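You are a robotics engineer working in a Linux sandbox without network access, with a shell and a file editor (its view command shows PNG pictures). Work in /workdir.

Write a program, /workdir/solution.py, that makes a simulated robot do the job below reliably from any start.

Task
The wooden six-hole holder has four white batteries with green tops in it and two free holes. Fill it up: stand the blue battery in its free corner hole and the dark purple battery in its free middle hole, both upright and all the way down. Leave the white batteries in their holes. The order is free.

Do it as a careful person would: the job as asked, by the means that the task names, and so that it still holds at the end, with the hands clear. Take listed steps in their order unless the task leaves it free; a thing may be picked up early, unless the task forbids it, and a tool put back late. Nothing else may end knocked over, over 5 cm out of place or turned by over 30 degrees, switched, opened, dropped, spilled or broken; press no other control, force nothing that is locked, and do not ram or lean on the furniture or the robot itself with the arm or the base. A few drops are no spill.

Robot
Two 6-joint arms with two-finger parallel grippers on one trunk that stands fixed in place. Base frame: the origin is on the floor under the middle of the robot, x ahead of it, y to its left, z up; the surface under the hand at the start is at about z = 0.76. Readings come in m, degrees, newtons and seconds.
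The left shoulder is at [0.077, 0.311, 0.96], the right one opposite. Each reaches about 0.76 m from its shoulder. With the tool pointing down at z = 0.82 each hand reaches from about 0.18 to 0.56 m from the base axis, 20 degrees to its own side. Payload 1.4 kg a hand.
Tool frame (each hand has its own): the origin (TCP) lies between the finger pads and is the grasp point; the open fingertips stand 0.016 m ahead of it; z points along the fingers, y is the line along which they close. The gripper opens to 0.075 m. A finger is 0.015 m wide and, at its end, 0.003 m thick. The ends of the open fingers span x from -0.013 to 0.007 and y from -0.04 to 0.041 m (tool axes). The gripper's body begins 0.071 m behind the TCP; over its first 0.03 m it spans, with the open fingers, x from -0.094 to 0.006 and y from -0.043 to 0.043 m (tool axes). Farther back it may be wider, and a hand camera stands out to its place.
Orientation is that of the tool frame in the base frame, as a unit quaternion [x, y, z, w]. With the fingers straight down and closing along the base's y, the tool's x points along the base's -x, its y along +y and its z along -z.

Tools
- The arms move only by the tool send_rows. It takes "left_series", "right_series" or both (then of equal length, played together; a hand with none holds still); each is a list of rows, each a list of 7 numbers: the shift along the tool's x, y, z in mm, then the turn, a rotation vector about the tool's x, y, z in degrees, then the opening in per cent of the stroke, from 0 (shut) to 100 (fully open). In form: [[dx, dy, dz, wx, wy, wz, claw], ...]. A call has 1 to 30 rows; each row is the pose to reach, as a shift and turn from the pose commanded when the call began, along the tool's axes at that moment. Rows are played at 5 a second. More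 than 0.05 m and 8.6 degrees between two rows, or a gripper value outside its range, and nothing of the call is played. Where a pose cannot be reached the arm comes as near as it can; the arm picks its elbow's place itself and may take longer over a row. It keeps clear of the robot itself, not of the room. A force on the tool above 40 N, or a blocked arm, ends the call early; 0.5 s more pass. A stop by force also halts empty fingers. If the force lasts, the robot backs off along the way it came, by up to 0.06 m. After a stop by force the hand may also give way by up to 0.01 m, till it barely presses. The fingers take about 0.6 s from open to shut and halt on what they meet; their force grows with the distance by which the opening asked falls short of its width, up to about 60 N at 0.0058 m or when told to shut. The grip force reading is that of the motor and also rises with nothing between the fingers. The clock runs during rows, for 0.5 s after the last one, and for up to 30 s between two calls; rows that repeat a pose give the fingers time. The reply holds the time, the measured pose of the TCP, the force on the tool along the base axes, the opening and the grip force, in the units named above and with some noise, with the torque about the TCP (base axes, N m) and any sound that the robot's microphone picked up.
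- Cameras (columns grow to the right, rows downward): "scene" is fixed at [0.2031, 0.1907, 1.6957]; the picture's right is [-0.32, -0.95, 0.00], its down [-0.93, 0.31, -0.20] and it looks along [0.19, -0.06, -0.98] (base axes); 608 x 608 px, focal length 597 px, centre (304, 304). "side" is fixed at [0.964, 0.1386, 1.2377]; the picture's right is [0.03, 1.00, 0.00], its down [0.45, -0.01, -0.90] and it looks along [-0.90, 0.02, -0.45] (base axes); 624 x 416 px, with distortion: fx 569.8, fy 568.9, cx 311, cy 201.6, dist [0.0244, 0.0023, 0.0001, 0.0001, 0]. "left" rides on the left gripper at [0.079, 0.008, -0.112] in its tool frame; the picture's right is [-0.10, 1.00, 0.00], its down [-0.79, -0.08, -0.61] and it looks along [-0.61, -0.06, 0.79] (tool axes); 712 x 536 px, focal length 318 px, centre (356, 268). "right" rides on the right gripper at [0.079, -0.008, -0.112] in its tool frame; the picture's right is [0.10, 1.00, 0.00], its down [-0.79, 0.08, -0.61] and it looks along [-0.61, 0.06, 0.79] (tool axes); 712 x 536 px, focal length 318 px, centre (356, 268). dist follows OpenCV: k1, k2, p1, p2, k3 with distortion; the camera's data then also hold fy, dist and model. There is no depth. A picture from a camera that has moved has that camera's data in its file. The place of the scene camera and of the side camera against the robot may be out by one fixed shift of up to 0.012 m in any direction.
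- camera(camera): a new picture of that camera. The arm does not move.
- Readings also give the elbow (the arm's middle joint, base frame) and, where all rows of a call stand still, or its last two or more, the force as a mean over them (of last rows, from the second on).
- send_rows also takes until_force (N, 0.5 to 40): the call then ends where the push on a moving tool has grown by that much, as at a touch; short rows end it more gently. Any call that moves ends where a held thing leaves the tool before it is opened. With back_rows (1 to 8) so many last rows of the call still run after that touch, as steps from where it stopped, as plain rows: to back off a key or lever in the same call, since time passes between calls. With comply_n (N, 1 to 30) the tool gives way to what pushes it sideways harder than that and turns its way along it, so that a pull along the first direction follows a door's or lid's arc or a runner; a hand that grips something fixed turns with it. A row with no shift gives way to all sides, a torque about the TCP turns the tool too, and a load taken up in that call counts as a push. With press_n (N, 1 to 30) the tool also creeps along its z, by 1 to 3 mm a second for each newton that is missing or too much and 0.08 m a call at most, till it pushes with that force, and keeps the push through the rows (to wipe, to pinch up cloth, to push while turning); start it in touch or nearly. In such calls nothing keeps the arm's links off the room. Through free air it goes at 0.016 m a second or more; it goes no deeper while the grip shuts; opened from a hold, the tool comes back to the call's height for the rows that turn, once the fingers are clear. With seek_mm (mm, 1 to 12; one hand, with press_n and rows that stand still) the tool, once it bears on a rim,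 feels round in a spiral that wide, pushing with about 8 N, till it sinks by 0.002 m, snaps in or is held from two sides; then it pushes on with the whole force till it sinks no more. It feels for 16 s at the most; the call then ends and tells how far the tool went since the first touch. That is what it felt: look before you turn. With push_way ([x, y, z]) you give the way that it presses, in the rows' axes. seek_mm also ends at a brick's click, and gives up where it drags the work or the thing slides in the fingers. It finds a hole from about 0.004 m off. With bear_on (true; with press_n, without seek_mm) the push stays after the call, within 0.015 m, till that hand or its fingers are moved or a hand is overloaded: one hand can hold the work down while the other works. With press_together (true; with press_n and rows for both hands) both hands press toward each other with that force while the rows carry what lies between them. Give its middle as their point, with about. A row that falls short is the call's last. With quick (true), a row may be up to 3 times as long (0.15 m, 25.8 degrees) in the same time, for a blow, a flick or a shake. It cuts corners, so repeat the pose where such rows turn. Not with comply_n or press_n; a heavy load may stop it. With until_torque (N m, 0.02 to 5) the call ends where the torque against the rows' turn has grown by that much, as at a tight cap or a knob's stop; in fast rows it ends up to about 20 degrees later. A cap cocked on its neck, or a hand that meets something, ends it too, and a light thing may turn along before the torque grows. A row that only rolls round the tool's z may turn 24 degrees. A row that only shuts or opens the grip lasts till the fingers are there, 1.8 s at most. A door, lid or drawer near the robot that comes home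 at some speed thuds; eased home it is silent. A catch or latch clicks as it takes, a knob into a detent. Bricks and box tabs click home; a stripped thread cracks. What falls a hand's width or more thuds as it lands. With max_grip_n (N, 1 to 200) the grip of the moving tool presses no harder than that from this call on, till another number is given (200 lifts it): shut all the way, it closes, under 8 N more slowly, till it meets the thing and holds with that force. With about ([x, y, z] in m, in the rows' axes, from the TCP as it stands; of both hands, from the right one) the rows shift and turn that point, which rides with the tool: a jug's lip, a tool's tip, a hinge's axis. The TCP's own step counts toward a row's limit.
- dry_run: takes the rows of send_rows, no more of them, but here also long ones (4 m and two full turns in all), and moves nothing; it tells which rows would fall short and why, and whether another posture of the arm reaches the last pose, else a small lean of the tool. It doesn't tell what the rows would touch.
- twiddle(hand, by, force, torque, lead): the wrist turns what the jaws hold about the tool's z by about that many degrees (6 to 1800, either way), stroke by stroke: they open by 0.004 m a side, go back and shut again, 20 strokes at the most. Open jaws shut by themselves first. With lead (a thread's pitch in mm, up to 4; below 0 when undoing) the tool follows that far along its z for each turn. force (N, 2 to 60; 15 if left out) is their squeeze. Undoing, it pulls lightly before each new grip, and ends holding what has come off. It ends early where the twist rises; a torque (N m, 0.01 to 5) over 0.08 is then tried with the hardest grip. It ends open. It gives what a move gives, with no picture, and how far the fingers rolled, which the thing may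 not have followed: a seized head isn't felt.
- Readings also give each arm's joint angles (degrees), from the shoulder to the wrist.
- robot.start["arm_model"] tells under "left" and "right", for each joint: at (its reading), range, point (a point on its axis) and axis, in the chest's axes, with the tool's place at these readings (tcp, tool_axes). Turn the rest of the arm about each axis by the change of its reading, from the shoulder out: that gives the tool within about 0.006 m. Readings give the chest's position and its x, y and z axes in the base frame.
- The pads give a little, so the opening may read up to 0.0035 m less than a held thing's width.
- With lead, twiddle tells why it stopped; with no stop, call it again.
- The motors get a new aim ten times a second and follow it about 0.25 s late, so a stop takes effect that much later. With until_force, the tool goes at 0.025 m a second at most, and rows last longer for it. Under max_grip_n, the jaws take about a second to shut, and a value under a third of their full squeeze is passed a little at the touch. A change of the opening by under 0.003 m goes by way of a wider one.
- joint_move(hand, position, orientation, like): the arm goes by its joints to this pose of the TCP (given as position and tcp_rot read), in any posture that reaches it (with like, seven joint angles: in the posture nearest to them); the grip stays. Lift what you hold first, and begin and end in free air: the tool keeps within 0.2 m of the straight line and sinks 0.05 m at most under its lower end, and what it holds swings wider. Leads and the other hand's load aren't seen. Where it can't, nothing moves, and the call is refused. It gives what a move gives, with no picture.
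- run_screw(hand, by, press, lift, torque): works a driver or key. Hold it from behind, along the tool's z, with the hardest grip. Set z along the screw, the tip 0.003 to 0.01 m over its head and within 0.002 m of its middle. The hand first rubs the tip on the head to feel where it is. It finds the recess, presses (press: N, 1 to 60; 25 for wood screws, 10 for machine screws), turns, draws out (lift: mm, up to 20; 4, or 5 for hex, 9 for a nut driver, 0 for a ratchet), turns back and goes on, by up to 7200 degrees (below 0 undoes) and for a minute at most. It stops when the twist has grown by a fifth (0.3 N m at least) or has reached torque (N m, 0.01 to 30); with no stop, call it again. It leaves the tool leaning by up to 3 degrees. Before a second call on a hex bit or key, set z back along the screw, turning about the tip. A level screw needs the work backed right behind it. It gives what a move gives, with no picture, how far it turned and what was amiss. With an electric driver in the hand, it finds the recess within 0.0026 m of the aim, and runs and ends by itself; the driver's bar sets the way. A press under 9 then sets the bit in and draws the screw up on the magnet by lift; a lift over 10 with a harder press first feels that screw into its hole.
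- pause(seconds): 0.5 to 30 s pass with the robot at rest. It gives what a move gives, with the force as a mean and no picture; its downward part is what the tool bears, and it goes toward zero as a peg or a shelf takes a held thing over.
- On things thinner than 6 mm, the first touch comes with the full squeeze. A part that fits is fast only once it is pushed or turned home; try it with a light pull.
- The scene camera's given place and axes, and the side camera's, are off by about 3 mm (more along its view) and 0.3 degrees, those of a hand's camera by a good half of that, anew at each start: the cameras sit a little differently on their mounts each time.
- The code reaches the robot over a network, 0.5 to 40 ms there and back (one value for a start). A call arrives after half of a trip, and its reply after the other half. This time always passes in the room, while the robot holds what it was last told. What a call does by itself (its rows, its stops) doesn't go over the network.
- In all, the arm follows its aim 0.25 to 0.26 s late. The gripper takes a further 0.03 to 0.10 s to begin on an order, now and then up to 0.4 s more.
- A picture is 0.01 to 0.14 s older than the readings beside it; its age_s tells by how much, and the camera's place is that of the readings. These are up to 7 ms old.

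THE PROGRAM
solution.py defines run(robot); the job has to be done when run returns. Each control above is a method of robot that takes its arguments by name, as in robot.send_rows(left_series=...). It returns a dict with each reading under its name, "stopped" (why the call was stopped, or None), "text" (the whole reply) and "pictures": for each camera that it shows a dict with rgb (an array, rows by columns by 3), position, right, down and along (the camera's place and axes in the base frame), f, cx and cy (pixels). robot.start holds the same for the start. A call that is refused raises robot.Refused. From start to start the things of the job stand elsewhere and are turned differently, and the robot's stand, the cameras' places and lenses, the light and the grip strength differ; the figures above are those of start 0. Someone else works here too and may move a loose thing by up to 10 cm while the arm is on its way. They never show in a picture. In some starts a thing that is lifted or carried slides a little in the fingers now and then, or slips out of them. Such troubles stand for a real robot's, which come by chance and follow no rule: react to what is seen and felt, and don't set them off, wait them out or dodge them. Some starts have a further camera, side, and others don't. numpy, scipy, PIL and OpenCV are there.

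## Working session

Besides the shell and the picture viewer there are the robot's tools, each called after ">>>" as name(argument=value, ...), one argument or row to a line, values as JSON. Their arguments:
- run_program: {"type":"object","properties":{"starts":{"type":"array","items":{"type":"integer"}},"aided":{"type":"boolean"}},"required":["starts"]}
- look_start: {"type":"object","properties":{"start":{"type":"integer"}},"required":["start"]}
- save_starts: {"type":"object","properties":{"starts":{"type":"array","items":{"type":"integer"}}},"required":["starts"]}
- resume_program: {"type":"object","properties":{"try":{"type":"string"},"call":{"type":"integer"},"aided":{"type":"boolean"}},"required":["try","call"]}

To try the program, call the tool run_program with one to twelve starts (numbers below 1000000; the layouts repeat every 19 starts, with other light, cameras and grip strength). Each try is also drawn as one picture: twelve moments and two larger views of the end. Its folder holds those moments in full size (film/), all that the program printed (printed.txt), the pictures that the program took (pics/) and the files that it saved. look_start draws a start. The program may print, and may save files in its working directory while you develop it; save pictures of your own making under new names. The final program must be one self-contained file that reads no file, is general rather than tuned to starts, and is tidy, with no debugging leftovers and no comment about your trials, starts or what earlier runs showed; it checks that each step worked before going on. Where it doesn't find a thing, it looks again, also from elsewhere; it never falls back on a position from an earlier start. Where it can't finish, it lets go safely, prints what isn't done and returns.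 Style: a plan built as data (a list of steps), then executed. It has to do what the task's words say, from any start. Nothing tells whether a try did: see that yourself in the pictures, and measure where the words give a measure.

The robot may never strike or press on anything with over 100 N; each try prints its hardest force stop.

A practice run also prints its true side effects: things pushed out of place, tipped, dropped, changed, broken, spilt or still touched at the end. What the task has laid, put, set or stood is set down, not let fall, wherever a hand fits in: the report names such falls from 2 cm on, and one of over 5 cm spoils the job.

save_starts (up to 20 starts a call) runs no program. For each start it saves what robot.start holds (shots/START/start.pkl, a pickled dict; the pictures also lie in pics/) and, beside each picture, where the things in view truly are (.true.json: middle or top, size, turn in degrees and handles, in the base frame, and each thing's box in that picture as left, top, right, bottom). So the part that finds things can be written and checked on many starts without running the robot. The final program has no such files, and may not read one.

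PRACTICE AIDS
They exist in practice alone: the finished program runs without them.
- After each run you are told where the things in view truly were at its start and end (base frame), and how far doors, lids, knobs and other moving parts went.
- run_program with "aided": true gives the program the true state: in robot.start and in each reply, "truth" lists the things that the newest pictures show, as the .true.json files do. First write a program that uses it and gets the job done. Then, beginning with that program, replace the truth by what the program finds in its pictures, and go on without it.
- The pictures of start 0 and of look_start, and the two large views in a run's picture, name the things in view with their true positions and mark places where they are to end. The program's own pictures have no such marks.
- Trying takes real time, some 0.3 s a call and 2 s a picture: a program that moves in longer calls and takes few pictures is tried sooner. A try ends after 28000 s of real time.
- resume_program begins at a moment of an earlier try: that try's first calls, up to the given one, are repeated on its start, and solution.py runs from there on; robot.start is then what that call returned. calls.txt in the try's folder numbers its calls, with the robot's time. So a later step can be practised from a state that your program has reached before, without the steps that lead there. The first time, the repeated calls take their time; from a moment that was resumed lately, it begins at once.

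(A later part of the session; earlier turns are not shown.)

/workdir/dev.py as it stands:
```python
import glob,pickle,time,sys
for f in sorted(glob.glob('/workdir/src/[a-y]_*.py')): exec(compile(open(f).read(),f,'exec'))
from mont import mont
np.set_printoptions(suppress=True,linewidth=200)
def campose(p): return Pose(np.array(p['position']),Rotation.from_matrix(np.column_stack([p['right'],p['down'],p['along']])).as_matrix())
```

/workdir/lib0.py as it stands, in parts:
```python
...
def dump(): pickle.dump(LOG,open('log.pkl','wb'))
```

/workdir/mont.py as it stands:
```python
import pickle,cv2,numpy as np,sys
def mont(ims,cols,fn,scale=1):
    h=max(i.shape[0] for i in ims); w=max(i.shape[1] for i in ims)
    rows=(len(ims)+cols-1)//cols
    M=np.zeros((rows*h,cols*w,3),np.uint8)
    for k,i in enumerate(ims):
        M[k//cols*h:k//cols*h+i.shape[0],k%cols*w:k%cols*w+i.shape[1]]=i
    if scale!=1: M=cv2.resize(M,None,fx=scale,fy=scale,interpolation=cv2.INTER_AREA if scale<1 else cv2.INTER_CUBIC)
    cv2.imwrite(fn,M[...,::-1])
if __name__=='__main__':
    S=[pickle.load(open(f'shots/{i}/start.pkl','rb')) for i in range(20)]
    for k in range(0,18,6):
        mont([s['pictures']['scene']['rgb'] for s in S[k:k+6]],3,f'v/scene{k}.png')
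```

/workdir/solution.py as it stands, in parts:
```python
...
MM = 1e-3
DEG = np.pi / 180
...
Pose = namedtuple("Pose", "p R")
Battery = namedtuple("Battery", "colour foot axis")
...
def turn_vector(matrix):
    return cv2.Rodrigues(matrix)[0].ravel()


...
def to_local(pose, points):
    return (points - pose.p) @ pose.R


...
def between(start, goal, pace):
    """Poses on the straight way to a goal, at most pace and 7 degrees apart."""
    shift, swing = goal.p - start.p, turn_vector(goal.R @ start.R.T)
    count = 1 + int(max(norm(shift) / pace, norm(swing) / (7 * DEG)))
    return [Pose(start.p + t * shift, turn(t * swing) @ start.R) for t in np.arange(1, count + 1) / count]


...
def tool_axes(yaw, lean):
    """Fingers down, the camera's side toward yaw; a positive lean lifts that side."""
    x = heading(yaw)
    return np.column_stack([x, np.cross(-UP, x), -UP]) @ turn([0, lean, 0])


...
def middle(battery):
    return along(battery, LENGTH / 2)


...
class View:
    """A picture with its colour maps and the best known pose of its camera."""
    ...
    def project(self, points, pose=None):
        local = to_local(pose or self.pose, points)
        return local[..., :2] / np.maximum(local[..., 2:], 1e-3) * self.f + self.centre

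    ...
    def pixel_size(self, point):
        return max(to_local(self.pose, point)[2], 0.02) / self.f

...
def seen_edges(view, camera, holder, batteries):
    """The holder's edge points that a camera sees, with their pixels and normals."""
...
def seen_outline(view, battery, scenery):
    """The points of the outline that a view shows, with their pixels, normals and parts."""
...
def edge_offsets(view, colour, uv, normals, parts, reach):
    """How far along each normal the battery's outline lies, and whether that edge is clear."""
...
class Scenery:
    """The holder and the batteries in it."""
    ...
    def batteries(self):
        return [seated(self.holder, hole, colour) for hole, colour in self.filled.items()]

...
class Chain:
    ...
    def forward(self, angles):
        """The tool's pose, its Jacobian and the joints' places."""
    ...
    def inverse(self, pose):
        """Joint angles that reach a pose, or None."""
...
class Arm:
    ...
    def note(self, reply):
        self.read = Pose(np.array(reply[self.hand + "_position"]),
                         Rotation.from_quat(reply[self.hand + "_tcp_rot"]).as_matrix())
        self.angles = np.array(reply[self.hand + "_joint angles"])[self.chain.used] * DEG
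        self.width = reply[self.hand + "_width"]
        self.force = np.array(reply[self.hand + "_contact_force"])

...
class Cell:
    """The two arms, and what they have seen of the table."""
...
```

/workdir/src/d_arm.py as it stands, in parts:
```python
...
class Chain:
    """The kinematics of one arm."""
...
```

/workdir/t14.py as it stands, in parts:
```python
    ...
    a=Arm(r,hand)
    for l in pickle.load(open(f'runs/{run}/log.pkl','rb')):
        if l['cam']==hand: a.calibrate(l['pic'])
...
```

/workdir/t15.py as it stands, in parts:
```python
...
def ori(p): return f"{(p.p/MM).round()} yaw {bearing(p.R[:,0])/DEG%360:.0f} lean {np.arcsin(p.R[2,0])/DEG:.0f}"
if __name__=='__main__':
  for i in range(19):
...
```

>>> run_program(
  starts=[1],
  aided=true,
)

```text
start 1: the program ran to its end; ended at 112 s after 175 calls; force stops 0; side effects: cell task is still touched; picture: runs/005_start1/film.png
truly, at the start (base frame, m): zinc carbon battery middle [0.41, 0.075, 0.767], turned -180.0 degrees; wooden battery holder front left hole top [0.338, -0.085, 0.763], turned 90.0 degrees; alkaline battery middle [0.404, -0.121, 0.785], turned -148.0 degrees; wooden battery holder front middle hole top [0.338, -0.055, 0.763], turned 90.0 degrees; square wooden frame middle [0.326, 0.123, 0.761], turned 90.0 degrees; rechargeable battery middle [0.308, -0.085, 0.788], turned 90.0 degrees; rechargeable battery middle [0.308, -0.055, 0.788], turned 90.0 degrees; rechargeable battery middle [0.308, -0.025, 0.788], turned 90.0 degrees; rechargeable battery middle [0.338, -0.025, 0.788], turned 90.0 degrees; wooden battery holder middle [0.323, -0.055, 0.775], turned 90.0 degrees; paper label middle [0.523, 0.128, 0.76], turned 90.0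 degrees; fourth label right end middle [0.523, 0.151, 0.76], turned to -0.0 degrees (shut -150.0, open 150.0); fourth label left end middle [0.523, 0.106, 0.76], turned to -0.0 degrees (shut -150.0, open 150.0); motor rig first spring contact middle [0.396, 0.342, 0.775], slid to -0.0 (shut 0.0, open 0.004); torch head middle [0.56, 0.25, 0.821], turned 90.0 degrees; first label right end middle [0.483, -0.204, 0.76], turned to -0.0 degrees (shut -150.0, open 150.0)
truly, at the end (base frame, m): zinc carbon battery middle [0.41, 0.075, 0.767], turned -180.0 degrees; wooden battery holder front left hole top [0.337, -0.085, 0.763], turned 90.0 degrees; alkaline battery middle [0.34, -0.052, 0.818], turned -161.0 degrees; wooden battery holder front middle hole top [0.337, -0.055, 0.763], turned 90.0 degrees; rechargeable battery middle [0.338, -0.025, 0.788], turned 90.0 degrees; rechargeable battery middle [0.307, -0.055, 0.788], turned 90.0 degrees; rechargeable battery middle [0.308, -0.025, 0.788], turned 90.0 degrees; rechargeable battery middle [0.307, -0.085, 0.788], turned 90.0 degrees; wooden battery holder middle [0.322, -0.055, 0.775], turned 90.0 degrees; square wooden frame middle [0.326, 0.123, 0.761], turned 90.0 degrees; long wooden template middle [0.504, -0.05, 0.761], turned 90.0 degrees; second label right end middle [0.526, -0.088, 0.76], turned to -0.0 degrees (shut -150.0, open 150.0); third label left end middle [0.526, -0.012, 0.76], turned to -0.0 degrees (shut -150.0, open 150.0); paper label middle [0.526, -0.11, 0.76], turned 90.0 degrees; paper label middle [0.526, 0.01, 0.76], turned 90.0 degrees; second label left end middle [0.526, -0.132, 0.76], turned to -0.0 degrees (shut -150.0, open 150.0)
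truly, parts that move: fourth label right end turns from -150 (shut) to 150 (open) degrees: -0 at the start, -0 to -0 on the way, -0 at the end; fourth label left end turns from -150 (shut) to 150 (open) degrees: -0 at the start, -0 to -0 on the way, -0 at the end; motor rig first spring contact slides from 0 (shut) to 4 (open) mm: -0 at the start, -0 to -0 on the way, -0 at the end; first label right end turns from -150 (shut) to 150 (open) degrees: -0 at the start, -0 to -0 on the way, -0 at the end; motor rig second spring contact slides from 0 (shut) to 4 (open) mm: -0 at the start, -0 to -0 on the way, -0 at the end; propeller turns from 0 (shut) to 360 (open) degrees: -0 at the start, -0 to -0 on the way, -0 at the end; first label left end turns from -150 (shut) to 150 (open) degrees: -0 at the start, -0 to -0 on the way, -0 at the end; third label right end turns from -150 (shut) to 150 (open) degrees: -0 at the start, -0 to -0 on the way, -0 at the end
Setback: the purple battery has not gone into its hole.
```

```bash
cd /workdir; head -100 runs/005_start1/dbg.txt | cut -c1-220
```

```text
[1 3s]    mv l 13 [ 47.7  34.2  -7.3  11.4 -26.8  43.9 100. ] {} -> [265.2 158.2 973.8] F [ 1.5 -1.9  0.5] w 75.0 
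[2 6s]    mv r 13 [ 28.8   7.9  24.8 -11.1 -27.3 -44.  100. ] {} -> [ 264.8 -151.9  973.5] F [2.9 0.6 2.3] w 75.0 
[3 6s]   look l LOCK jump [ 8.8 -8.  -8.6] [2.7 3.2 0.2] err [ 8.8 -8.  -8.6] [2.7 3.2 0.2]
[4 6s]   look r LOCK jump [ 17.  -18.8   2.2] [-1.7 -2.7  2.4] err [ 17.  -18.8   2.2] [-1.7 -2.7  2.4]
[4 6s] SURVEY (array([336.5, -71.8, 790. ]), np.float64(1.5), {np.int64(2): 'white', np.int64(3): 'white', np.int64(4): 'white', np.int64(5): 'white'}, [array([351.5, -71.4, 790. ]), array([ 352.3, -101.4,  790. ])]) ['p
[4 6s] STEP pick_up purple
[4 6s]  grip right [ 418.8 -136.2  808.9] yaw 210 lean 0 0.0364 cpu 2.3
[5 13s]    mv l 13 [-46.6 -64.   65.4  20.7  -9.2  75.8 100. ] {} -> [269.9  64.4 937.6] F [-2.5  2.5 -1.2] w 75.0 
[5 13s]  watcher [277.8  59.3 925.8] yaw 51 lean -22 cam-spot [-89.8 298.5 211.1] goal [ 418.8 -136.2  858.9] yaw 210 lean 0 cpu 0.4
[6 16s]    mv r 11 [-50.4 -76.1 158.7   2.3  28.9  17.7 100. ] {} -> [ 403.9 -119.6  864.7] F [-0.5  1.1  0.6] w 75.0 
[7 16s]   look r LOCK jump [ 0.8  1.4 -1.8] [-0.4  0.   0.5] err [ 16.  -12.   -0.4] [-1.8 -2.   3.8]
[8 16s]   look l LOCK jump [ 7.4 -0.6  1.9] [0.1 0.2 0.3] err [15.4 -5.7 -9.9] [3.1 2.6 0.4]
[8 16s]  sight purple foot [ 418.8 -136.   760.3] axis [ 0.  -0.2 57.3] ERR [-0.4 -0.5  0.3] truetilt 0 
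[9 17s]    mv r 1 [ 3.1 -3.3 -0.3 -0.1  1.3  1.4 48.5] {} -> [ 400.7 -123.8  861.6] F [-1.7 -0.5  1.1] w 36.0 
[10 18s]    mv r 1 [-1.6 -0.9 -3.3 -0.1 -0.5  0.3 48.5] {} -> [ 401.6 -124.9  862.4] F [-5.9 -2.8 -1.7] w 36.0 
[11 19s]    mv r 4 [-2.1 -0.8 28.  -0.1 -0.5  0.  48.5] {'until_force': 16} -> [ 406.6 -120.9  839. ] F [3.5 0.8 2.1] w 36.0 
[12 20s]    mv r 1 [ 4.9 -1.2  4.6 -0.1  0.6  0.1 48.5] {} -> [ 399.9 -125.3  829.6] F [-1.8  0.   0.3] w 36.0 
[13 21s]    mv r 1 [-2.9  0.2 -4.9 -0.1 -0.5 -0.2 48.5] {} -> [ 401.1 -124.9  832.4] F [-1.  -0.1 -0.9] w 36.0 
[14 21s]   look r LOCK jump [ 0.2 -0.8 -0.6] [ 0.1 -0.1 -0.1] err [ 16.5 -13.   -1.2] [-1.6 -2.   3.7]
[15 21s]   look l LOCK jump [ 0.2 -0.1  0.4] [-0. -0. -0.] err [15.5 -5.8 -9.5] [3.1 2.6 0.3]
[15 21s]  sight purple foot [ 418.9 -136.1  760.3] axis [-0.1 -0.2 57.3] ERR [-0.3 -0.5  0.3] truetilt 0 
[16 22s]    mv r 1 [-1.9  0.9  0.   0.1 -0.5 -0.2 48.5] {} -> [ 401.8 -124.   833. ] F [-2.  -1.2 -1.3] w 36.0 
[17 23s]    mv r 3 [-1.3 -0.2 19.8  0.1 -0.2 -0.2 48.5] {'until_force': 16} -> [ 408.5 -119.7  820.2] F [-1.  -0.8  2.3] w 36.0 
[18 24s]    mv r 1 [ 7.1 -0.6  7.   0.1  1.5 -0.1 48.5] {} -> [ 402.2 -123.2  813.6] F [-0.7  0.5  1.5] w 36.0 
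[19 24s]   look r LOCK jump [ 0.3 -0.6  0.8] [ 0.  -0.1 -0.1] err [ 16.8 -13.8  -0.6] [-1.6 -2.2  3.5]
[20 24s]   look l LOCK jump [-0.  -0.2  0.1] [-0. -0.  0.] err [15.5 -6.  -9.3] [3.1 2.6 0.4]
[20 24s]  sight purple foot [ 419.  -136.   760.4] axis [-0.2 -0.  57.3] ERR [-0.2 -0.4  0.4] truetilt 0 
[21 25s]    mv r 1 [-0.3  0.8  4.2  0.2  0.2 -0.2 48.5] {'until_force': 16} -> [ 401.1 -123.4  808.9] F [2.7 0.4 0.5] w 36.0 
[22 26s]    mv r 1 [-1.3  0.7 -0.5 -0.  -0.3  0.1 48.5] {} -> [ 401.6 -123.6  807.5] F [-5.  -2.7  1.3] w 36.0 
[23 26s]    mv r 1 [-0.9  1.1 -1.9  0.  -0.1 -0.1 48.5] {} -> [ 400.9 -123.   808.2] F [-4.1 -2.2 -0.3] w 36.0 
[24 27s]    mv r 2 [0. 0. 0. 0. 0. 0. 0.] {} -> [ 401.6 -122.7  808.1] F [ 0.1 -0.5  0.1] w 12.8 
[24 27s] STEP insert purple
[25 30s]    mv l 6 [-67.7 -60.8  -6.2  -6.9   3.8 -18.1 100. ] {} -> [182.5  48.  951.6] F [ 2.  -2.4  0.7] w 75.0 
[25 30s]  watcher [198.8  43.  942.4] yaw 70 lean -22 cam-spot [-138.2  228.6  197.9] goal [350.3 -71.9 862.3] yaw 195 lean 1 cpu 0.4
[26 32s]    mv r 8 [ 30.6  89.7 -51.2   0.1   0.8  15.1   0. ] {} -> [336.6 -56.9 860.5] F [2.6 2.  1.5] w 12.8 
[27 32s]   look r LOCK jump [ 1.6 -0.7 -1.4] [-0.5 -0.1 -0.2] err [ 15.6 -15.1  -2.5] [-1.6 -2.4  3.4]
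[28 32s]   look l LOCK jump [ 4.3  1.3 -3.1] [ 0.5  0.1 -0.1] err [ 20.6  -3.8 -12.3] [4.3 1.3 0.2]
[28 32s]  sight purple foot [352.4 -72.3 811.3] axis [ 0.7  0.1 57.3] ERR [ 0.2 -0.9  0.3] truetilt 1 held [-0.8  0.3 46.7] [  0.2  -0.8 -57.3]
[29 33s]    mv r 1 [ 0.8  1.   9.5  0.1 -0.7 -0.   0. ] {} -> [336.4 -56.8 853.7] F [1.1 0.9 1. ] w 12.8 
[30 34s]    mv r 1 [ 1.   1.1  2.7 -0.1  0.  -0.   0. ] {} -> [334.6 -56.2 851.2] F [0.8 0.4 0.7] w 12.8 
[31 34s]   look r LOCK jump [ 0.1 -0.6 -0. ] [ 0.   0.1 -0. ] err [ 15.8 -15.9  -2.4] [-1.6 -2.3  3.4]
[32 34s]   look l LOCK jump [ 0.  -0.2 -0.1] [ 0.  0. -0.] err [ 20.6  -3.9 -12.4] [4.3 1.3 0.2]
[32 34s]  sight purple foot [351.1 -72.3 802.2] axis [ 0.1 -0.1 57.3] ERR [-0.4 -1.   0.2] truetilt 0 held [-0.9  0.3 46.6] [  0.3  -0.9 -57.3]
[33 34s]    mv r 1 [-0.6  0.9  0.2  0.1 -0.1  0.   0. ] {} -> [333.8 -55.6 850.8] F [-3.  -2.7  0.6] w 12.8 
[34 35s]    mv r 1 [-1.2  0.1 -0.2  0.1 -0.1 -0.1  0. ] {} -> [333.7 -55.6 850.8] F [-4.3 -4.5 -0.2] w 12.8 
[35 36s]    mv r 1 [-1.3  0.1 -0.2  0.1 -0.1 -0.1  0. ] {} -> [334.2 -55.5 850.7] F [-3.4 -3.6 -1.6] w 12.8 
[36 37s]    mv r 1 [-0.8  0.1 -0.3  0.1 -0.1 -0.1  0. ] {} -> [335.6 -54.7 850.5] F [-1.1 -2.1 -0.9] w 12.8 
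[37 37s]    mv r 1 [ 0.7 -0.4 -0.5  0.2  0.3  0.1  0. ] {} -> [335.3 -55.1 851. ] F [-4.1 -3.1 -0.2] w 12.8 
[38 37s]   look r LOCK jump [0.1 0.2 0. ] [0. 0. 0.] err [ 15.8 -15.6  -2.3] [-1.6 -2.3  3.4]
[39 37s]   look l LOCK jump [ 0.1  0.1 -0.2] [-0.   0.1 -0. ] err [ 20.7  -3.8 -12.6] [4.3 1.3 0.1]
[39 37s]  sight purple foot [352.1 -71.1 802. ] axis [-0.2  0.7 57.3] ERR [-0.5 -0.5  0. ] truetilt 1 held [-0.9  0.1 46.6] [  0.2  -0.2 -57.3]
[40 39s]    mv r 3 [ 0.3  0.   9.1  0.   0.  -0.   0. ] {} -> [337.7 -52.8 846.2] F [-0.4  0.7  1.6] w 12.8 
[41 39s]   look r LOCK jump [-0.5  0.5  0. ] [ 0.  0. -0.] err [ 15.3 -15.1  -2.2] [-1.6 -2.3  3.3]
[42 39s]   look l LOCK jump [ 0.1  0.  -0. ] [ 0.  0. -0.] err [ 20.8  -3.8 -12.6] [4.3 1.3 0.1]
[42 39s]  sight purple foot [354.2 -68.1 797.3] axis [-0.7  0.5 57.3] ERR [-0.5 -0.6  0.3] truetilt 1 held [-0.9  0.1 46.7] [  0.3  -0.1 -57.3]
[43 40s]    mv r 1 [ 2.7 -2.9  5.2 -0.6  0.6 -0.   0. ] {} -> [334.2 -55.9 839.5] F [1.7 0.7 4.4] w 12.8 
[44 40s]    mv r 1 [-1.2 -0.4 -1.6 -0.6  0.  -0.2  0. ] {} -> [334.2 -56.3 840.1] F [-0.5  1.1 -0.8] w 12.8 
[45 41s]    mv r 1 [-1.3 -0.  -1.  -0.3 -0.2  0.1  0. ] {} -> [335.2 -56.3 839.8] F [0.2 0.4 1.4] w 12.8 
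[46 42s]    mv r 1 [-0.3  0.2 -1.2  0.1 -0.1  0.1  0. ] {} -> [335.  -56.3 839.9] F [0.2 0.4 0. ] w 12.8 
[47 43s]    mv r 1 [-0.5  0.1 -1.1  0.1 -0.1  0.1  0. ] {} -> [335.1 -56.5 840. ] F [-1.7 -1.5 -0.3] w 12.8 
[48 43s]   look r LOCK jump [-0.6  0.9 -0.2] [ 0.  -0.   0.2] err [ 14.8 -14.5  -2.5] [-1.6 -2.3  3.6]
[49 43s]   look l LOCK jump [ 0.   0.2 -0. ] [ 0.   0.  -0.1] err [ 20.8  -3.6 -12.6] [4.3 1.4 0. ]
[49 43s]  sight purple foot [350.8 -71.9 789.2] axis [ 0.6  2.  57.3] ERR [ 0.6 -0.7 -0.8] truetilt 0 held [-1.1 -1.1 48.2] [ -0.7   1.7 -57.3]
[50 44s]    mv r 1 [-0.  -1.2 -2.8 -1.8 -1.1 -0.   0. ] {} -> [335.2 -57.3 840.2] F [4.5 4.3 0.3] w 12.8 
[51 44s]    mv r 1 [-0.1 -0.4 -2.6 -0.7 -0.4 -0.   0. ] {} -> [336.  -58.5 840.8] F [3.6 3.7 0.1] w 12.8 
[52 45s]    mv r 1 [ 0.4  1.  -1.9 -0.  -0.4 -0.1  0. ] {} -> [336.3 -57.5 843.6] F [ 5.8  5.7 -1.5] w 12.8 
[53 46s]    mv r 1 [ 0.8 -0.1  0.8  0.3  0.2  0.   0. ] {} -> [335.6 -58.6 842.9] F [ 5.9  5.5 -0.8] w 12.8 
[54 47s]    mv r 1 [-0.1  0.8  0.2  0.3  0.2 -0.1  0. ] {} -> [334.2 -58.8 842.8] F [-1.3  0.  -0.9] w 12.8 
[55 47s]   look r LOCK jump [ 0.9 -1.2  0.1] [-0.  -0.  -0.1] err [ 15.4 -15.6  -2.4] [-1.6 -2.4  3.4]
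[56 47s]   look l LOCK jump [-0.   0.  -0.1] [-0.  0. -0.] err [ 20.8  -3.6 -12.7] [4.3 1.4 0. ]
[56 47s]  sight purple foot [349.9 -72.4 791. ] axis [ 2.9 -2.1 57.2] ERR [ 0.6  0.  -2. ] truetilt 2 held [-0.3  0.6 49.4] [ -2.8  -1.4 -57.2]
[57 48s]    mv r 1 [ 0.5  3.2 -0.2  2.8 -2.3 -0.2  0. ] {} -> [333.3 -56.2 842.2] F [ 2.4  1.4 -1.3] w 12.8 
[58 48s]    mv r 1 [ 0.1  0.5 -0.9  0.1 -0.6  0.1  0. ] {} -> [334.1 -54.9 844. ] F [ 3.6  2.7 -1.4] w 12.8 
[59 49s]    mv r 1 [ 1.2 -0.6  0.8  0.3  0.4 -0.3  0. ] {} -> [332.5 -54.9 844.2] F [ 1.2  1.6 -1.9] w 12.8 
[60 50s]    mv r 1 [-0.3 -1.   1.  -0.2  0.3 -0.   0. ] {} -> [332.8 -55.1 844.1] F [ 2.   1.8 -0.1] w 12.8 
[61 50s]    mv r 1 [-0.1 -0.7  0.9 -0.2  0.3 -0.   0. ] {} -> [332.6 -56.6 844.2] F [0.7 1.9 0.1] w 12.8 
[62 50s]   look r LOCK jump [-1.2  1.1  0. ] [-0.1  0.   0.1] err [ 14.5 -14.7  -1.8] [-1.7 -2.3  3.5]
[63 50s]   look l LOCK jump [-0.1  0.  -0.2] [-0. -0.  0.] err [ 20.7  -3.5 -12.9] [4.3 1.4 0. ]
[63 50s]  sight purple foot [349.8 -72.2 791.9] axis [ 0.9  2.5 57.2] ERR [ 0.7  0.3 -3.1] truetilt 3 held [ 0.1 -0.3 50.5] [ -4.2   0.7 -57.1]
[64 52s]    mv r 1 [-0.6 -1.1  0.1 -2.2 -1.5  0.1  0. ] {} -> [333.1 -56.8 840.9] F [ 5.   4.3 -0.6] w 12.8 
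[65 52s]    mv r 1 [-0.2 -0.7 -3.2 -0.4 -0.2 -0.1  0. ] {} -> [334.4 -57.2 844.2] F [ 4.7  4.8 -0.8] w 12.8 
[66 53s]    mv r 1 [ 1.1 -0.2  0.1  0.1 -0.1 -0.2  0. ] {} -> [333.3 -58.4 844.1] F [ 3.5  3.7 -0.6] w 12.8 
[67 54s]    mv r 1 [-0.3  0.8  0.1  0.1 -0.1 -0.2  0. ] {} -> [332.8 -58.  844.1] F [ 2.8  1.3 -0.8] w 12.8 
[68 54s]    mv r 1 [-0.7  0.3  0.1 -0.  -0.1  0.1  0. ] {} -> [332.3 -57.2 843.8] F [-2.6 -1.1 -1.8] w 12.8 
[69 54s]   look r LOCK jump [ 0.5 -0.8 -0. ] [ 0.  -0.  -0.2] err [ 15.2 -16.   -1.7] [-1.7 -2.4  3.2]
[70 54s]   look l LOCK jump [-0.1  0.  -0. ] [-0.  0. -0.] err [ 20.6  -3.5 -12.9] [4.3 1.4 0. ]
[70 54s]  sight purple foot [350.5 -71.2 789.6] axis [ 2.4 -0.5 57.2] ERR [ 1.1 -0.  -5.5] truetilt 5 held [ 0.4  0.5 52.6] [ -6.3  -0.5 -56.9]
[71 56s]    mv r 5 [ 0.3 -0.4  8.   0.   0.  -0.   0. ] {'until_force': 16} -> [334.9 -55.7 842.4] F [1.6 0.9 1.2] w 12.8 
[72 56s]   look r LOCK jump [-0.1  0.5 -0. ] [ 0. -0.  0.] err [ 15.  -15.4  -1.6] [-1.7 -2.4  3.2]
[73 56s]   look l LOCK jump [-0.1 -0.  -0. ] [-0. -0.  0.] err [ 20.5  -3.6 -12.9] [4.3 1.4 0.1]
[73 56s]  sight purple foot [354.4 -69.9 791.1] axis [-3.   1.1 57.2] ERR [ 0.7 -0.1 -3. ] truetilt 5 held [-0.4 -0.9 49.9] [ -2.4   2.9 -57.2]
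[74 57s]    mv r 1 [ 3.1 -0.5 -2.1  0.   0.  -0.   0. ] {} -> [331.9 -58.  840.1] F [2.4 1.5 0.4] w 12.8 
[75 57s]   look r LOCK jump [-0.2 -0.2 -0.1] [-0.  0.  0.] err [ 14.9 -15.7  -1.8] [-1.7 -2.4  3.3]
[76 57s]   look l LOCK jump [-0.  -0.  -0.1] [-0. -0. -0.] err [ 20.5  -3.6 -13. ] [4.3 1.4 0.1]
[76 57s]  sight purple foot [350.9 -72.3 789.1] axis [-1.9 -0.5 57.3] ERR [ 0.6 -0.1 -1.9] truetilt 5 held [-0.5 -0.4 49.4] [ -2.4   0.8 -57.2]
[77 58s]    mv r 1 [-2.5  0.8 -3.2  0.   2.   0.1  0. ] {} -> [332.7 -56.5 848. ] F [-6.1 -4.5 -0.1] w 12.8 
[78 59s]    mv r 1 [-1.2 -1.   4.5  0.4  1.1  0.   0. ] {} -> [333.7 -56.3 841.9] F [-4.2 -2.1 -0.5] w 12.8 
[79 60s]    mv r 1 [-0.3 -0.6 -1.6 -0.1 -0.3 -0.1  0. ] {} -> [334.  -56.7 842.1] F [-1.7 -0.8 -0.9] w 12.8 
[80 60s]    mv r 1 [-0.1 -0.1 -1.4 -0.1 -0.2  0.4  0. ] {} -> [335.6 -57.5 842.3] F [4.5 4.  0. ] w 12.8 
[81 61s]    mv r 1 [ 1.3  1.  -1.1  0.1 -0.1 -0.   0. ] {} -> [334.5 -56.6 842.4] F [ 3.6  1.7 -0.8] w 12.8 
```

```bash
cd /workdir; cat > e3.py <<'EOF'

def run(robot):
    cell=Cell(robot); rng=np.random.default_rng(0); LOG=[]
    for arm in cell.arms:
        cmd=[arm.read]
        def go(poses,tag,**o):
            rows=[[*map(float,to_local(cmd[0],a.p)/MM),*map(float,turn_vector(cmd[0].R.T@a.R)/DEG),30.] for a in poses]
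            r=robot.send_rows(**{arm.hand+'_series':rows},**o); cmd[0]=poses[-1]; arm.note(r)
            LOG.append(dict(hand=arm.hand,tag=tag,cmd=tuple(cmd[0]),read=tuple(arm.read),q=arm.angles,F=arm.force,T=r[arm.hand+'_wrist_torque'],elbow=r[arm.hand+'_elbow'],t=r['time_s'],n=len(poses)))
        home=Pose(np.array([.3,arm.side*.33,.98]),tool_axes(np.pi,0))
        go(between(cmd[0],home,.03),'far')
        arm.go,arm.cmd,arm.home=go,cmd[0],home
    for arm in cell.arms:
        cmd=[arm.cmd]
        P=Pose(np.array([.35,-.03,.88]),tool_axes((180-arm.side*30)*DEG,0))
        go(between(cmd[0],P,.03),'far')
        for k in range(3): go([cmd[0]]*(1+4*k),'still')
        q0=arm.chain.inverse(P); q=q0.copy()
        for j in range(6):
            for d in [.2]*6+[-.2]*8+[.2]*2:
                q[j]+=d*DEG*(1 if j<3 else 1.5); go([arm.chain.forward(q)[0]],f'j{j}')
        for k in range(70):
            q=q0+.8*(q-q0)+rng.normal(size=6)*rng.choice([.15,.4,.8])*DEG
            go([arm.chain.forward(q)[0]],'rand')
            if k%7==0: go([cmd[0]]*3,'still')
        go(between(cmd[0],arm.home,.03),'far')
    import pickle; pickle.dump(LOG,open('log.pkl','wb'))
EOF
cat src/[a-z]_*.py e3.py > solution.py
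cat > ov.py <<'EOF'
"""overlay: python ov.py run n1 n2 ..."""
from dev import *
def load(run):
    L=pickle.load(open(f'runs/{run}/log.pkl','rb')); return {l['n']:l for l in L}
def mkview(run,l):
    pic=dict(l['pic'],rgb=cv2.imread(f"runs/{run}/pics/{l['n']:03d}_{l['hand']}.png")[...,::-1].copy())
    v=View(pic,Pose(*l['pose'])); v.locked=l['locked']; v.free=np.unpackbits(l['free'])[:v.free.size].reshape(v.free.shape); v.rgb=pic['rgb']
    S=None
    if l['holder']: S=Scenery(Pose(*l['holder']),[k for k,c in l['filled'].items() if c=='white']); S.filled=dict(l['filled'])
    return v,S
def crop(v,S,b,half=70,size=480,marks=True,img=None):
    c=v.project(middle(b)); half=int(half*.5e-3/v.pixel_size(middle(b))); z=size/(2*half)
    M=np.array([[z,0,size/2-z*c[0]],[0,z,size/2-z*c[1]]])
    im=cv2.warpAffine((255*(v.rgb/255.)**.7).astype(np.uint8) if img is None else img,M,(size,size),flags=cv2.INTER_CUBIC)
    T=lambda p:tuple(np.rint(M@np.r_[p,1]).astype(int))
    if marks:
        fr=cv2.warpAffine(v.free,M,(size,size)); im[cv2.morphologyEx(fr,cv2.MORPH_GRADIENT,np.ones((2,2)))>0]=(255,255,0)
        P,uv,n,parts=seen_outline(v,b,S)
        if len(P):
            off,ok=edge_offsets(v,b.colour,uv,n,parts,2.5)
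            for p,o,k,nn in zip(uv,off,ok,n):
                cv2.circle(im,T(p),1,(0,255,0) if k else (255,0,0),-1)
        for p in seen_edges(v,v.pose,S.holder,S.batteries()+[b])[1]: cv2.circle(im,T(p),1,(0,200,255),-1)
    return im
if __name__=='__main__':
    run=sys.argv[1]; L=load(run); ims=[]
    full='full' in sys.argv
    for n in [a for a in sys.argv[2:] if a.isdigit()]:
        l=L[int(n)]; v,S=mkview(run,l)
        if full: im=v.rgb.copy(); im[cv2.morphologyEx(v.free,cv2.MORPH_GRADIENT,np.ones((2,2)))>0]=(255,255,0)
        else: im=crop(v,S,Battery(*(l['fit'] or l['guess'][-1])))
        cv2.putText(im,n+l['hand'][0],(5,20),0,.7,(255,255,255),2); ims.append(im)
    mont(ims,2 if full else 3,'v/m.png')
EOF
python ov.py 005_start1 38 48 69 39 49 70
```

```text
[ WARN:0@0.193] global loadsave.cpp:275 findDecoder imread_('runs/005_start1/pics/038_right.png'): can't open/read file: check file path/integrity
Traceback (most recent call last):
  File "/workdir/ov.py", line 29, in <module>
    l=L[int(n)]; v,S=mkview(run,l)
                     ~~~~~~^^^^^^^
  File "/workdir/ov.py", line 6, in mkview
    pic=dict(l['pic'],rgb=cv2.imread(f"runs/{run}/pics/{l['n']:03d}_{l['hand']}.png")[...,::-1].copy())
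                          ~~~~~~~~~~~~~~~~~~~~~~~~~~~~~~~~~~~~~~~~~~~~~~~~~~~~~~~~~~~^^^^^^^^^^
TypeError: 'NoneType' object is not subscriptable
```

View /workdir/v/m.png

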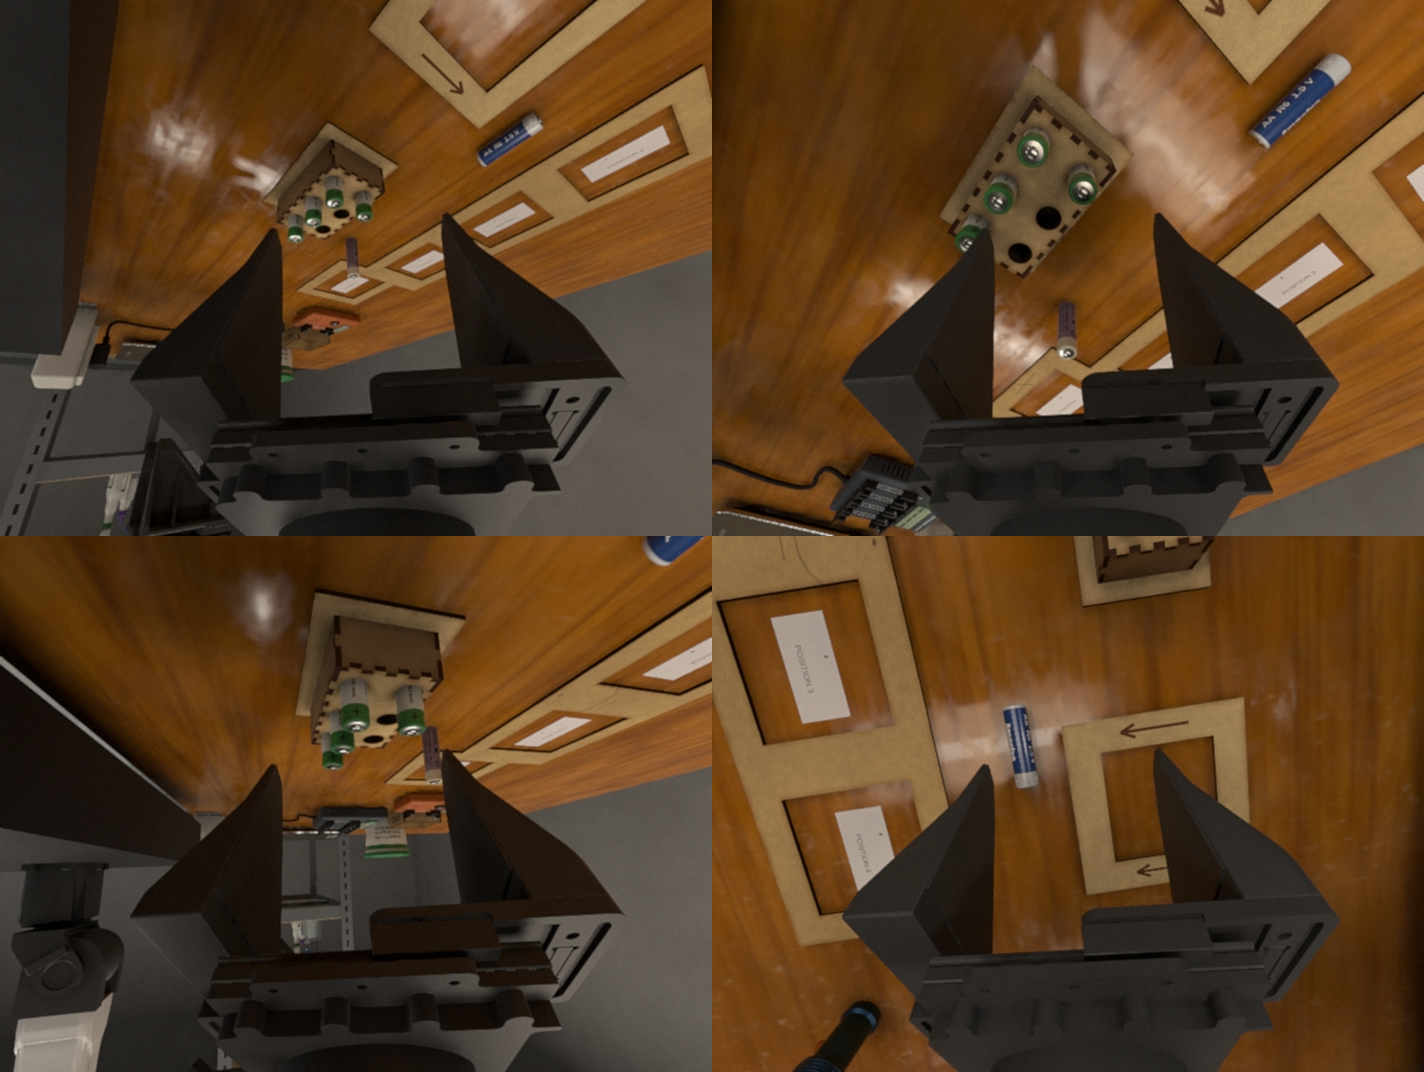

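>>> run_program(
  starts=[1,4],
  aided=true,
)

```text
start 1: the program ran to its end; ended at 292 s after 364 calls; force stops 0; side effects: none; picture: runs/006_start1/film.png
truly, at the start (base frame, m): zinc carbon battery middle [0.41, 0.075, 0.767], turned -180.0 degrees; wooden battery holder front left hole top [0.338, -0.085, 0.763], turned 90.0 degrees; alkaline battery middle [0.404, -0.121, 0.785], turned -148.0 degrees; wooden battery holder front middle hole top [0.338, -0.055, 0.763], turned 90.0 degrees; square wooden frame middle [0.326, 0.123, 0.761], turned 90.0 degrees; rechargeable battery middle [0.308, -0.085, 0.788], turned 90.0 degrees; rechargeable battery middle [0.308, -0.055, 0.788], turned 90.0 degrees; rechargeable battery middle [0.308, -0.025, 0.788], turned 90.0 degrees; rechargeable battery middle [0.338, -0.025, 0.788], turned 90.0 degrees; wooden battery holder middle [0.323, -0.055, 0.775], turned 90.0 degrees; paper label middle [0.523, 0.128, 0.76], turned 90.0 degrees; fourth label right end middle [0.523, 0.151, 0.76], turned to -0.0 degrees (shut -150.0, open 150.0); fourth label left end middle [0.523, 0.106, 0.76], turned to -0.0 degrees (shut -150.0, open 150.0); motor rig first spring contact middle [0.396, 0.342, 0.775], slid to -0.0 (shut 0.0, open 0.004); torch head middle [0.56, 0.25, 0.821], turned 90.0 degrees; first label right end middle [0.483, -0.204, 0.76], turned to -0.0 degrees (shut -150.0, open 150.0)
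truly, at the end (base frame, m): zinc carbon battery middle [0.41, 0.075, 0.767], turned -180.0 degrees; wooden battery holder front left hole top [0.338, -0.085, 0.763], turned 90.0 degrees; alkaline battery middle [0.404, -0.121, 0.785], turned -148.0 degrees; wooden battery holder front middle hole top [0.338, -0.055, 0.763], turned 90.0 degrees; propeller middle [0.342, 0.44, 0.826], turned to -0.0 degrees (shut 0.0, open 360.0); motor rig second spring contact middle [0.344, 0.372, 0.775], slid to -0.0 (shut 0.0, open 0.004); motor rig first spring contact middle [0.396, 0.342, 0.775], slid to -0.0 (shut 0.0, open 0.004); motor test rig middle [0.36, 0.4, 0.801], turned 90.0 degrees; motor switch middle [0.395, 0.433, 0.795], turned to -0.0 degrees (shut 0.0, open 34.0); charger fourth spring contact middle [0.422, -0.455, 0.793], slid to -0.0 (shut 0.0, open 0.004); charger third spring contact middle [0.422, -0.485, 0.793], slid to -0.0 (shut 0.0, open 0.004); charger start button middle [0.456, -0.455, 0.787], slid to -0.0 (shut 0.0, open 0.002); charger second spring contact middle [0.422, -0.515, 0.793], slid to -0.0 (shut 0.0, open 0.004); battery charger middle [0.42, -0.5, 0.78], turned 90.0 degrees; first label left end middle [0.483, -0.248, 0.76], turned to -0.0 degrees (shut -150.0, open 150.0); square wooden frame middle [0.326, 0.123, 0.761], turned 90.0 degrees
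truly, parts that move: fourth label right end turns from -150 (shut) to 150 (open) degrees: -0 at the start, -0 to -0 on the way, -0 at the end; fourth label left end turns from -150 (shut) to 150 (open) degrees: -0 at the start, -0 to -0 on the way, -0 at the end; motor rig first spring contact slides from 0 (shut) to 4 (open) mm: -0 at the start, -0 to -0 on the way, -0 at the end; first label right end turns from -150 (shut) to 150 (open) degrees: -0 at the start, -0 to -0 on the way, -0 at the end; propeller turns from 0 (shut) to 360 (open) degrees: -0 at the start, -0 to -0 on the way, -0 at the end; motor rig second spring contact slides from 0 (shut) to 4 (open) mm: -0 at the start, -0 to -0 on the way, -0 at the end; motor switch turns from 0 (shut) to 34 (open) degrees: -0 at the start, -0 to -0 on the way, -0 at the end; charger fourth spring contact slides from 0 (shut) to 4 (open) mm: -0 at the start, -0 to -0 on the way, -0 at the end

start 4: the program ran to its end; ended at 286 s after 364 calls; force stops 0; side effects: none; picture: runs/006_start4/film.png
truly, at the start (base frame, m): zinc carbon battery middle [0.41, 0.075, 0.767], turned -180.0 degrees; wooden battery holder front left hole top [0.338, -0.085, 0.763], turned 90.0 degrees; alkaline battery middle [0.439, -0.009, 0.785], turned 77.0 degrees; wooden battery holder front middle hole top [0.338, -0.055, 0.763], turned 90.0 degrees; propeller middle [0.342, 0.44, 0.826], turned to -0.0 degrees (shut 0.0, open 360.0); rechargeable battery middle [0.308, -0.085, 0.788], turned 90.0 degrees; rechargeable battery middle [0.308, -0.055, 0.788], turned 90.0 degrees; rechargeable battery middle [0.308, -0.025, 0.788], turned 90.0 degrees; wooden battery holder middle [0.323, -0.055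, 0.775], turned 90.0 degrees; rechargeable battery middle [0.338, -0.025, 0.788], turned 90.0 degrees; motor switch middle [0.395, 0.434, 0.795], turned to -0.0 degrees (shut 0.0, open 34.0); motor test rig middle [0.36, 0.4, 0.801], turned 90.0 degrees; motor rig second spring contact middle [0.344, 0.372, 0.775], slid to -0.0 (shut 0.0, open 0.004); motor rig first spring contact middle [0.396, 0.342, 0.775], slid to -0.0 (shut 0.0, open 0.004); wooden panel middle [0.23, 0.59, 0.763], turned 93.0 degrees; first label right end middle [0.483, -0.203, 0.76], turned to -0.0 degrees (shut -150.0, open 150.0)
truly, at the end (base frame, m): zinc carbon battery middle [0.41, 0.075, 0.767], turned -180.0 degrees; wooden battery holder front left hole top [0.338, -0.085, 0.763], turned 90.0 degrees; alkaline battery middle [0.439, -0.009, 0.785], turned 77.0 degrees; wooden battery holder front middle hole top [0.338, -0.055, 0.763], turned 90.0 degrees; propeller middle [0.342, 0.44, 0.826], turned to -0.0 degrees (shut 0.0, open 360.0); motor rig second spring contact middle [0.344, 0.372, 0.775], slid to -0.0 (shut 0.0, open 0.004); motor rig first spring contact middle [0.396, 0.342, 0.775], slid to -0.0 (shut 0.0, open 0.004); motor test rig middle [0.36, 0.4, 0.801], turned 90.0 degrees; motor switch middle [0.395, 0.434, 0.795], turned to -0.0 degrees (shut 0.0, open 34.0); charger fourth spring contact middle [0.422, -0.455, 0.793], slid to -0.0 (shut 0.0, open 0.004); charger third spring contact middle [0.422, -0.485, 0.793], slid to -0.0 (shut 0.0, open 0.004); charger start button middle [0.456, -0.455, 0.787], slid to -0.0 (shut 0.0, open 0.002); charger second spring contact middle [0.422, -0.515, 0.793], slid to -0.0 (shut 0.0, open 0.004); battery charger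 middle [0.42, -0.5, 0.78], turned 90.0 degrees; first label left end middle [0.483, -0.248, 0.76], turned to -0.0 degrees (shut -150.0, open 150.0); paper label middle [0.483, -0.226, 0.76], turned 90.0 degrees
truly, parts that move: propeller turns from 0 (shut) to 360 (open) degrees: -0 at the start, -0 to -0 on the way, -0 at the end; motor switch turns from 0 (shut) to 34 (open) degrees: -0 at the start, -0 to -0 on the way, -0 at the end; motor rig second spring contact slides from 0 (shut) to 4 (open) mm: -0 at the start, -0 to -0 on the way, -0 at the end; motor rig first spring contact slides from 0 (shut) to 4 (open) mm: -0 at the start, -0 to -0 on the way, -0 at the end; first label right end turns from -150 (shut) to 150 (open) degrees: -0 at the start, -0 to -0 on the way, -0 at the end; charger fourth spring contact slides from 0 (shut) to 4 (open) mm: -0 at the start, -0 to -0 on the way, -0 at the end; charger third spring contact slides from 0 (shut) to 4 (open) mm: -0 at the start, -0 to -0 on the way, -0 at the end; charger start button slides from 0 (shut) to 2 (open) mm: -0 at the start, -0 to -0 on the way, -0 at the end
```

```bash
cd /workdir; ls runs/005_start1/pics/*.png | xargs -n1 basename | tr '\n' ' '
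cat > t16.py <<'EOF'
from dev import *
import matplotlib; matplotlib.use('Agg'); import matplotlib.pyplot as plt
EOF
python t16.py 2>&1 | tail -1
cat > t16.py <<'EOF'
from dev import *
def data(run,hand):
    st=pickle.load(open(f'shots/{int(run.split("start")[1])}/start.pkl','rb')); ch=Chain(st,hand)
    L=[l for l in pickle.load(open(f'runs/{run}/log.pkl','rb')) if l['hand']==hand and l['tag']!='far']
    qc=np.array([ik(ch,Pose(*l['cmd'])) for l in L])/DEG; qr=np.array([ik(ch,Pose(*l['read'])) for l in L])/DEG
    return ch,L,qc,qr
def ik(ch,p):
    q=ch.inverse(p)
    for _ in range(2):
        t,J,_=ch.forward(q); q=q+np.linalg.solve(J,np.r_[p.p-t.p,turn_vector(p.R@t.R.T)])
    return q
def plot(series,fn,W=1500,H=170):
    im=np.full((H*len(series),W,3),255,np.uint8)
    for j,ss in enumerate(series):
        lo=min(s.min() for s in ss); hi=max(s.max() for s in ss)
        for s,c in zip(ss,[(0,0,255),(255,0,0),(0,160,0)]):
            pts=np.c_[np.linspace(40,W-5,len(s)),H*(j+1)-5-(s-lo)/(hi-lo+1e-9)*(H-10)].astype(np.int32)
            cv2.polylines(im,[pts],False,c,1,cv2.LINE_AA)
            for p in pts: cv2.circle(im,tuple(p),2,c,-1)
        cv2.putText(im,f'{hi-lo:.1f}',(0,H*j+20),0,.5,(0,0,0)); im[H*j]=0
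    cv2.imwrite(fn,im)
if __name__=='__main__':
    ch,L,qc,qr=data('006_start1','right')
    plot([(qc[:,j],qr[:,j]) for j in range(6)],'v/m.png')
    np.set_printoptions(precision=2)
    for run in ('006_start1','006_start4'):
        for hand in ('left','right'):
            ch,L,qc,qr=data(run,hand); e=qc-qr; q=np.array([l['q'] for l in L])/DEG
            print(run,hand,'lo',np.percentile(e,3,0),'hi',np.percentile(e,97,0),'ikdiff',(q-qr).mean(0),(q-qr).std(0))
EOF
python t16.py
```

```text
000_left.png 000_right.png 000_scene.png 000_side.png 004_left.png 005_right.png 009_right.png 010_left.png 017_right.png 018_left.png 022_right.png 023_left.png 032_right.png 033_left.png 036_right.png 037_left.png 044_right.png 045_left.png 047_right.png 048_left.png 055_right.png 056_left.png 062_right.png 063_left.png 070_right.png 071_left.png 078_right.png 079_left.png 081_right.png 082_left.png 084_right.png 085_left.png 092_right.png 093_left.png 100_right.png 101_left.png 107_right.png 108_left.png 115_right.png 116_left.png 118_right.png 119_left.png 122_right.png 123_left.png 129_right.png 130_left.png 137_right.png 138_left.png 145_right.png 146_left.png 152_right.png 153_left.png 156_right.png 157_left.png 159_right.png 160_left.png 167_right.png 168_left.png 174_right.png 175_left.png 182_right.png 183_left.png 190_right.png 191_left.png 193_right.png 194_left.png ModuleNotFoundError: No module named 'matplotlib'
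006_start1 left lo [-0.29 -0.77 -1.03 -0.32 -0.39 -0.53] hi [0.24 0.76 0.46 0.63 0.43 0.3 ] ikdiff [-0.02  0.07 -0.17  0.09  0.01 -0.02] [0.03 0.09 0.16 0.11 0.05 0.05]
006_start1 right lo [-0.29 -0.81 -0.56 -0.41 -0.34 -0.34] hi [0.3  0.64 0.6  0.48 0.41 0.33] ikdiff [-0.02  0.03 -0.08  0.04  0.   -0.02] [0.03 0.06 0.09 0.08 0.05 0.05]
006_start4 left lo [-0.31 -0.93 -0.78 -0.48 -0.33 -0.37] hi [0.24 0.92 0.57 0.58 0.42 0.43] ikdiff [-0.01 -0.02  0.06 -0.04  0.01  0.02] [0.03 0.09 0.15 0.11 0.05 0.06]
006_start4 right lo [-0.27 -0.88 -0.6  -0.39 -0.27 -0.35] hi [0.37 0.77 0.44 0.68 0.59 0.42] ikdiff [ 0.02  0.03 -0.02 -0.01 -0.   -0.01] [0.04 0.06 0.09 0.08 0.05 0.05]
```

View /workdir/v/m.png

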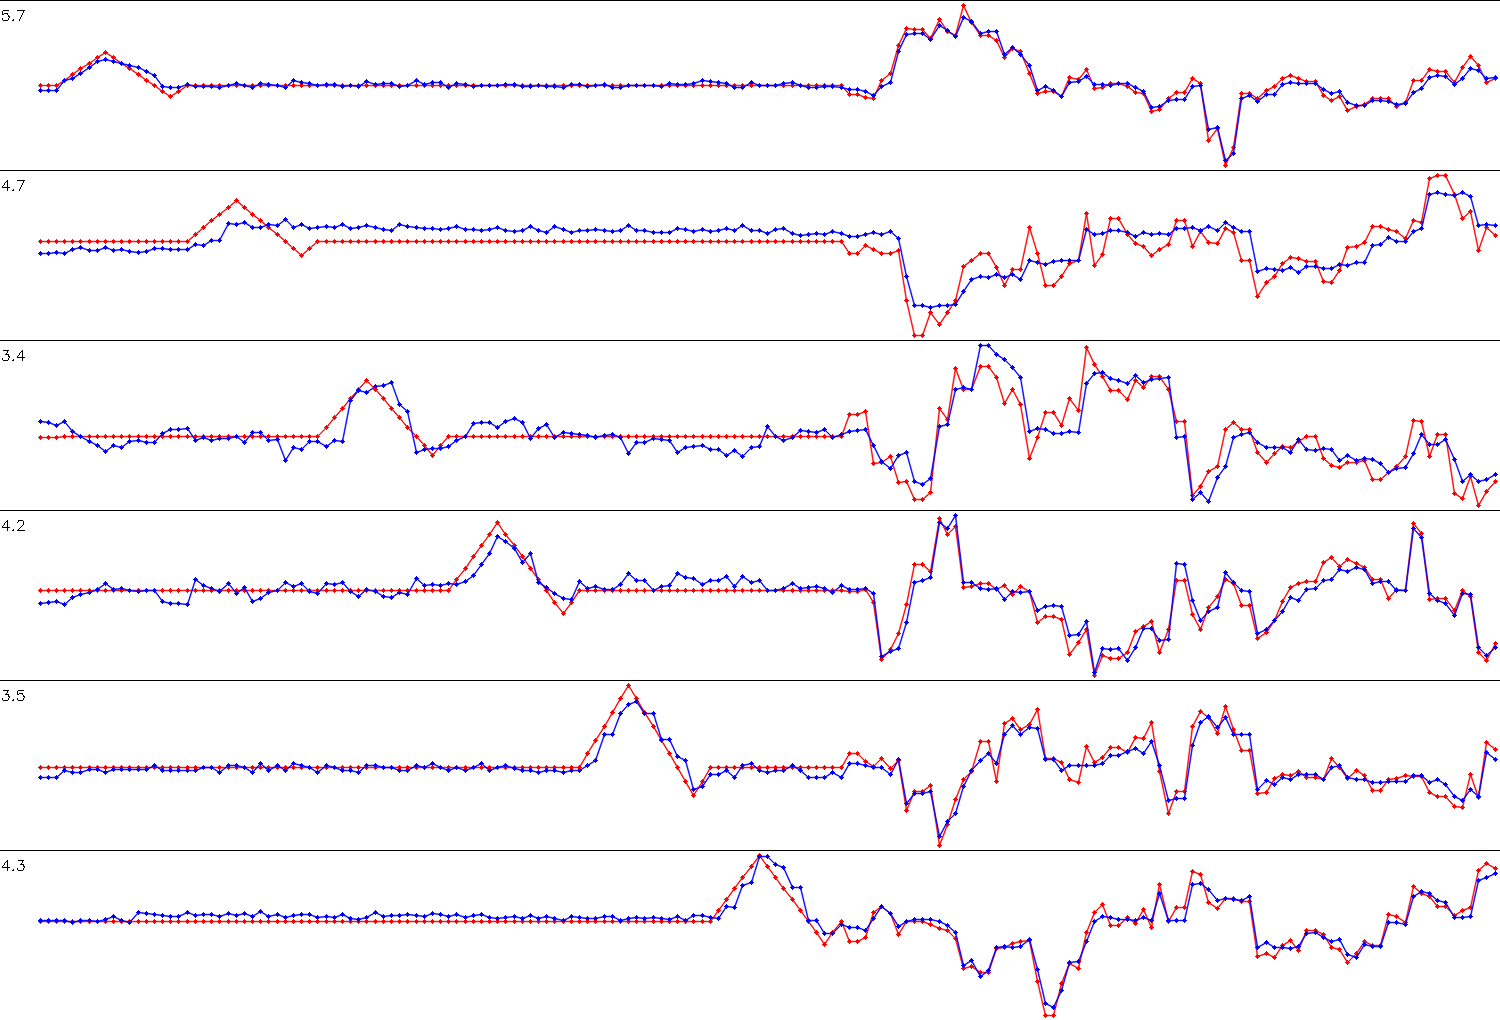

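```bash
cd /workdir; cat > t17.py <<'EOF'
from t16 import *
ch,L,qc,qr=data('006_start1','left'); q=np.array([l['q'] for l in L])/DEG
d=np.array([l['read'][0]-ch.forward(l['q'])[0].p for l in L])/MM
plot([(qc[:,j],q[:,j]) for j in range(6)]+[d.T],'v/m.png',H=150)
print(d.std(0), np.diff(d,axis=0).std(0))
EOF
python t17.py; head -14 runs/005_start1/calls.txt
```

```text
[0.23063851 0.22955338 0.28758203] [0.31313596 0.29965746 0.39364068]
1 3.2 s send_rows
2 6.4 s send_rows
3 6.4 s camera
4 6.9 s camera
5 13.2 s send_rows
6 16.0 s send_rows
7 16.0 s camera
8 16.1 s camera
9 17.0 s send_rows
10 17.7 s send_rows
11 19.3 s send_rows
12 20.1 s send_rows
13 20.8 s send_rows
14 20.8 s camera
```

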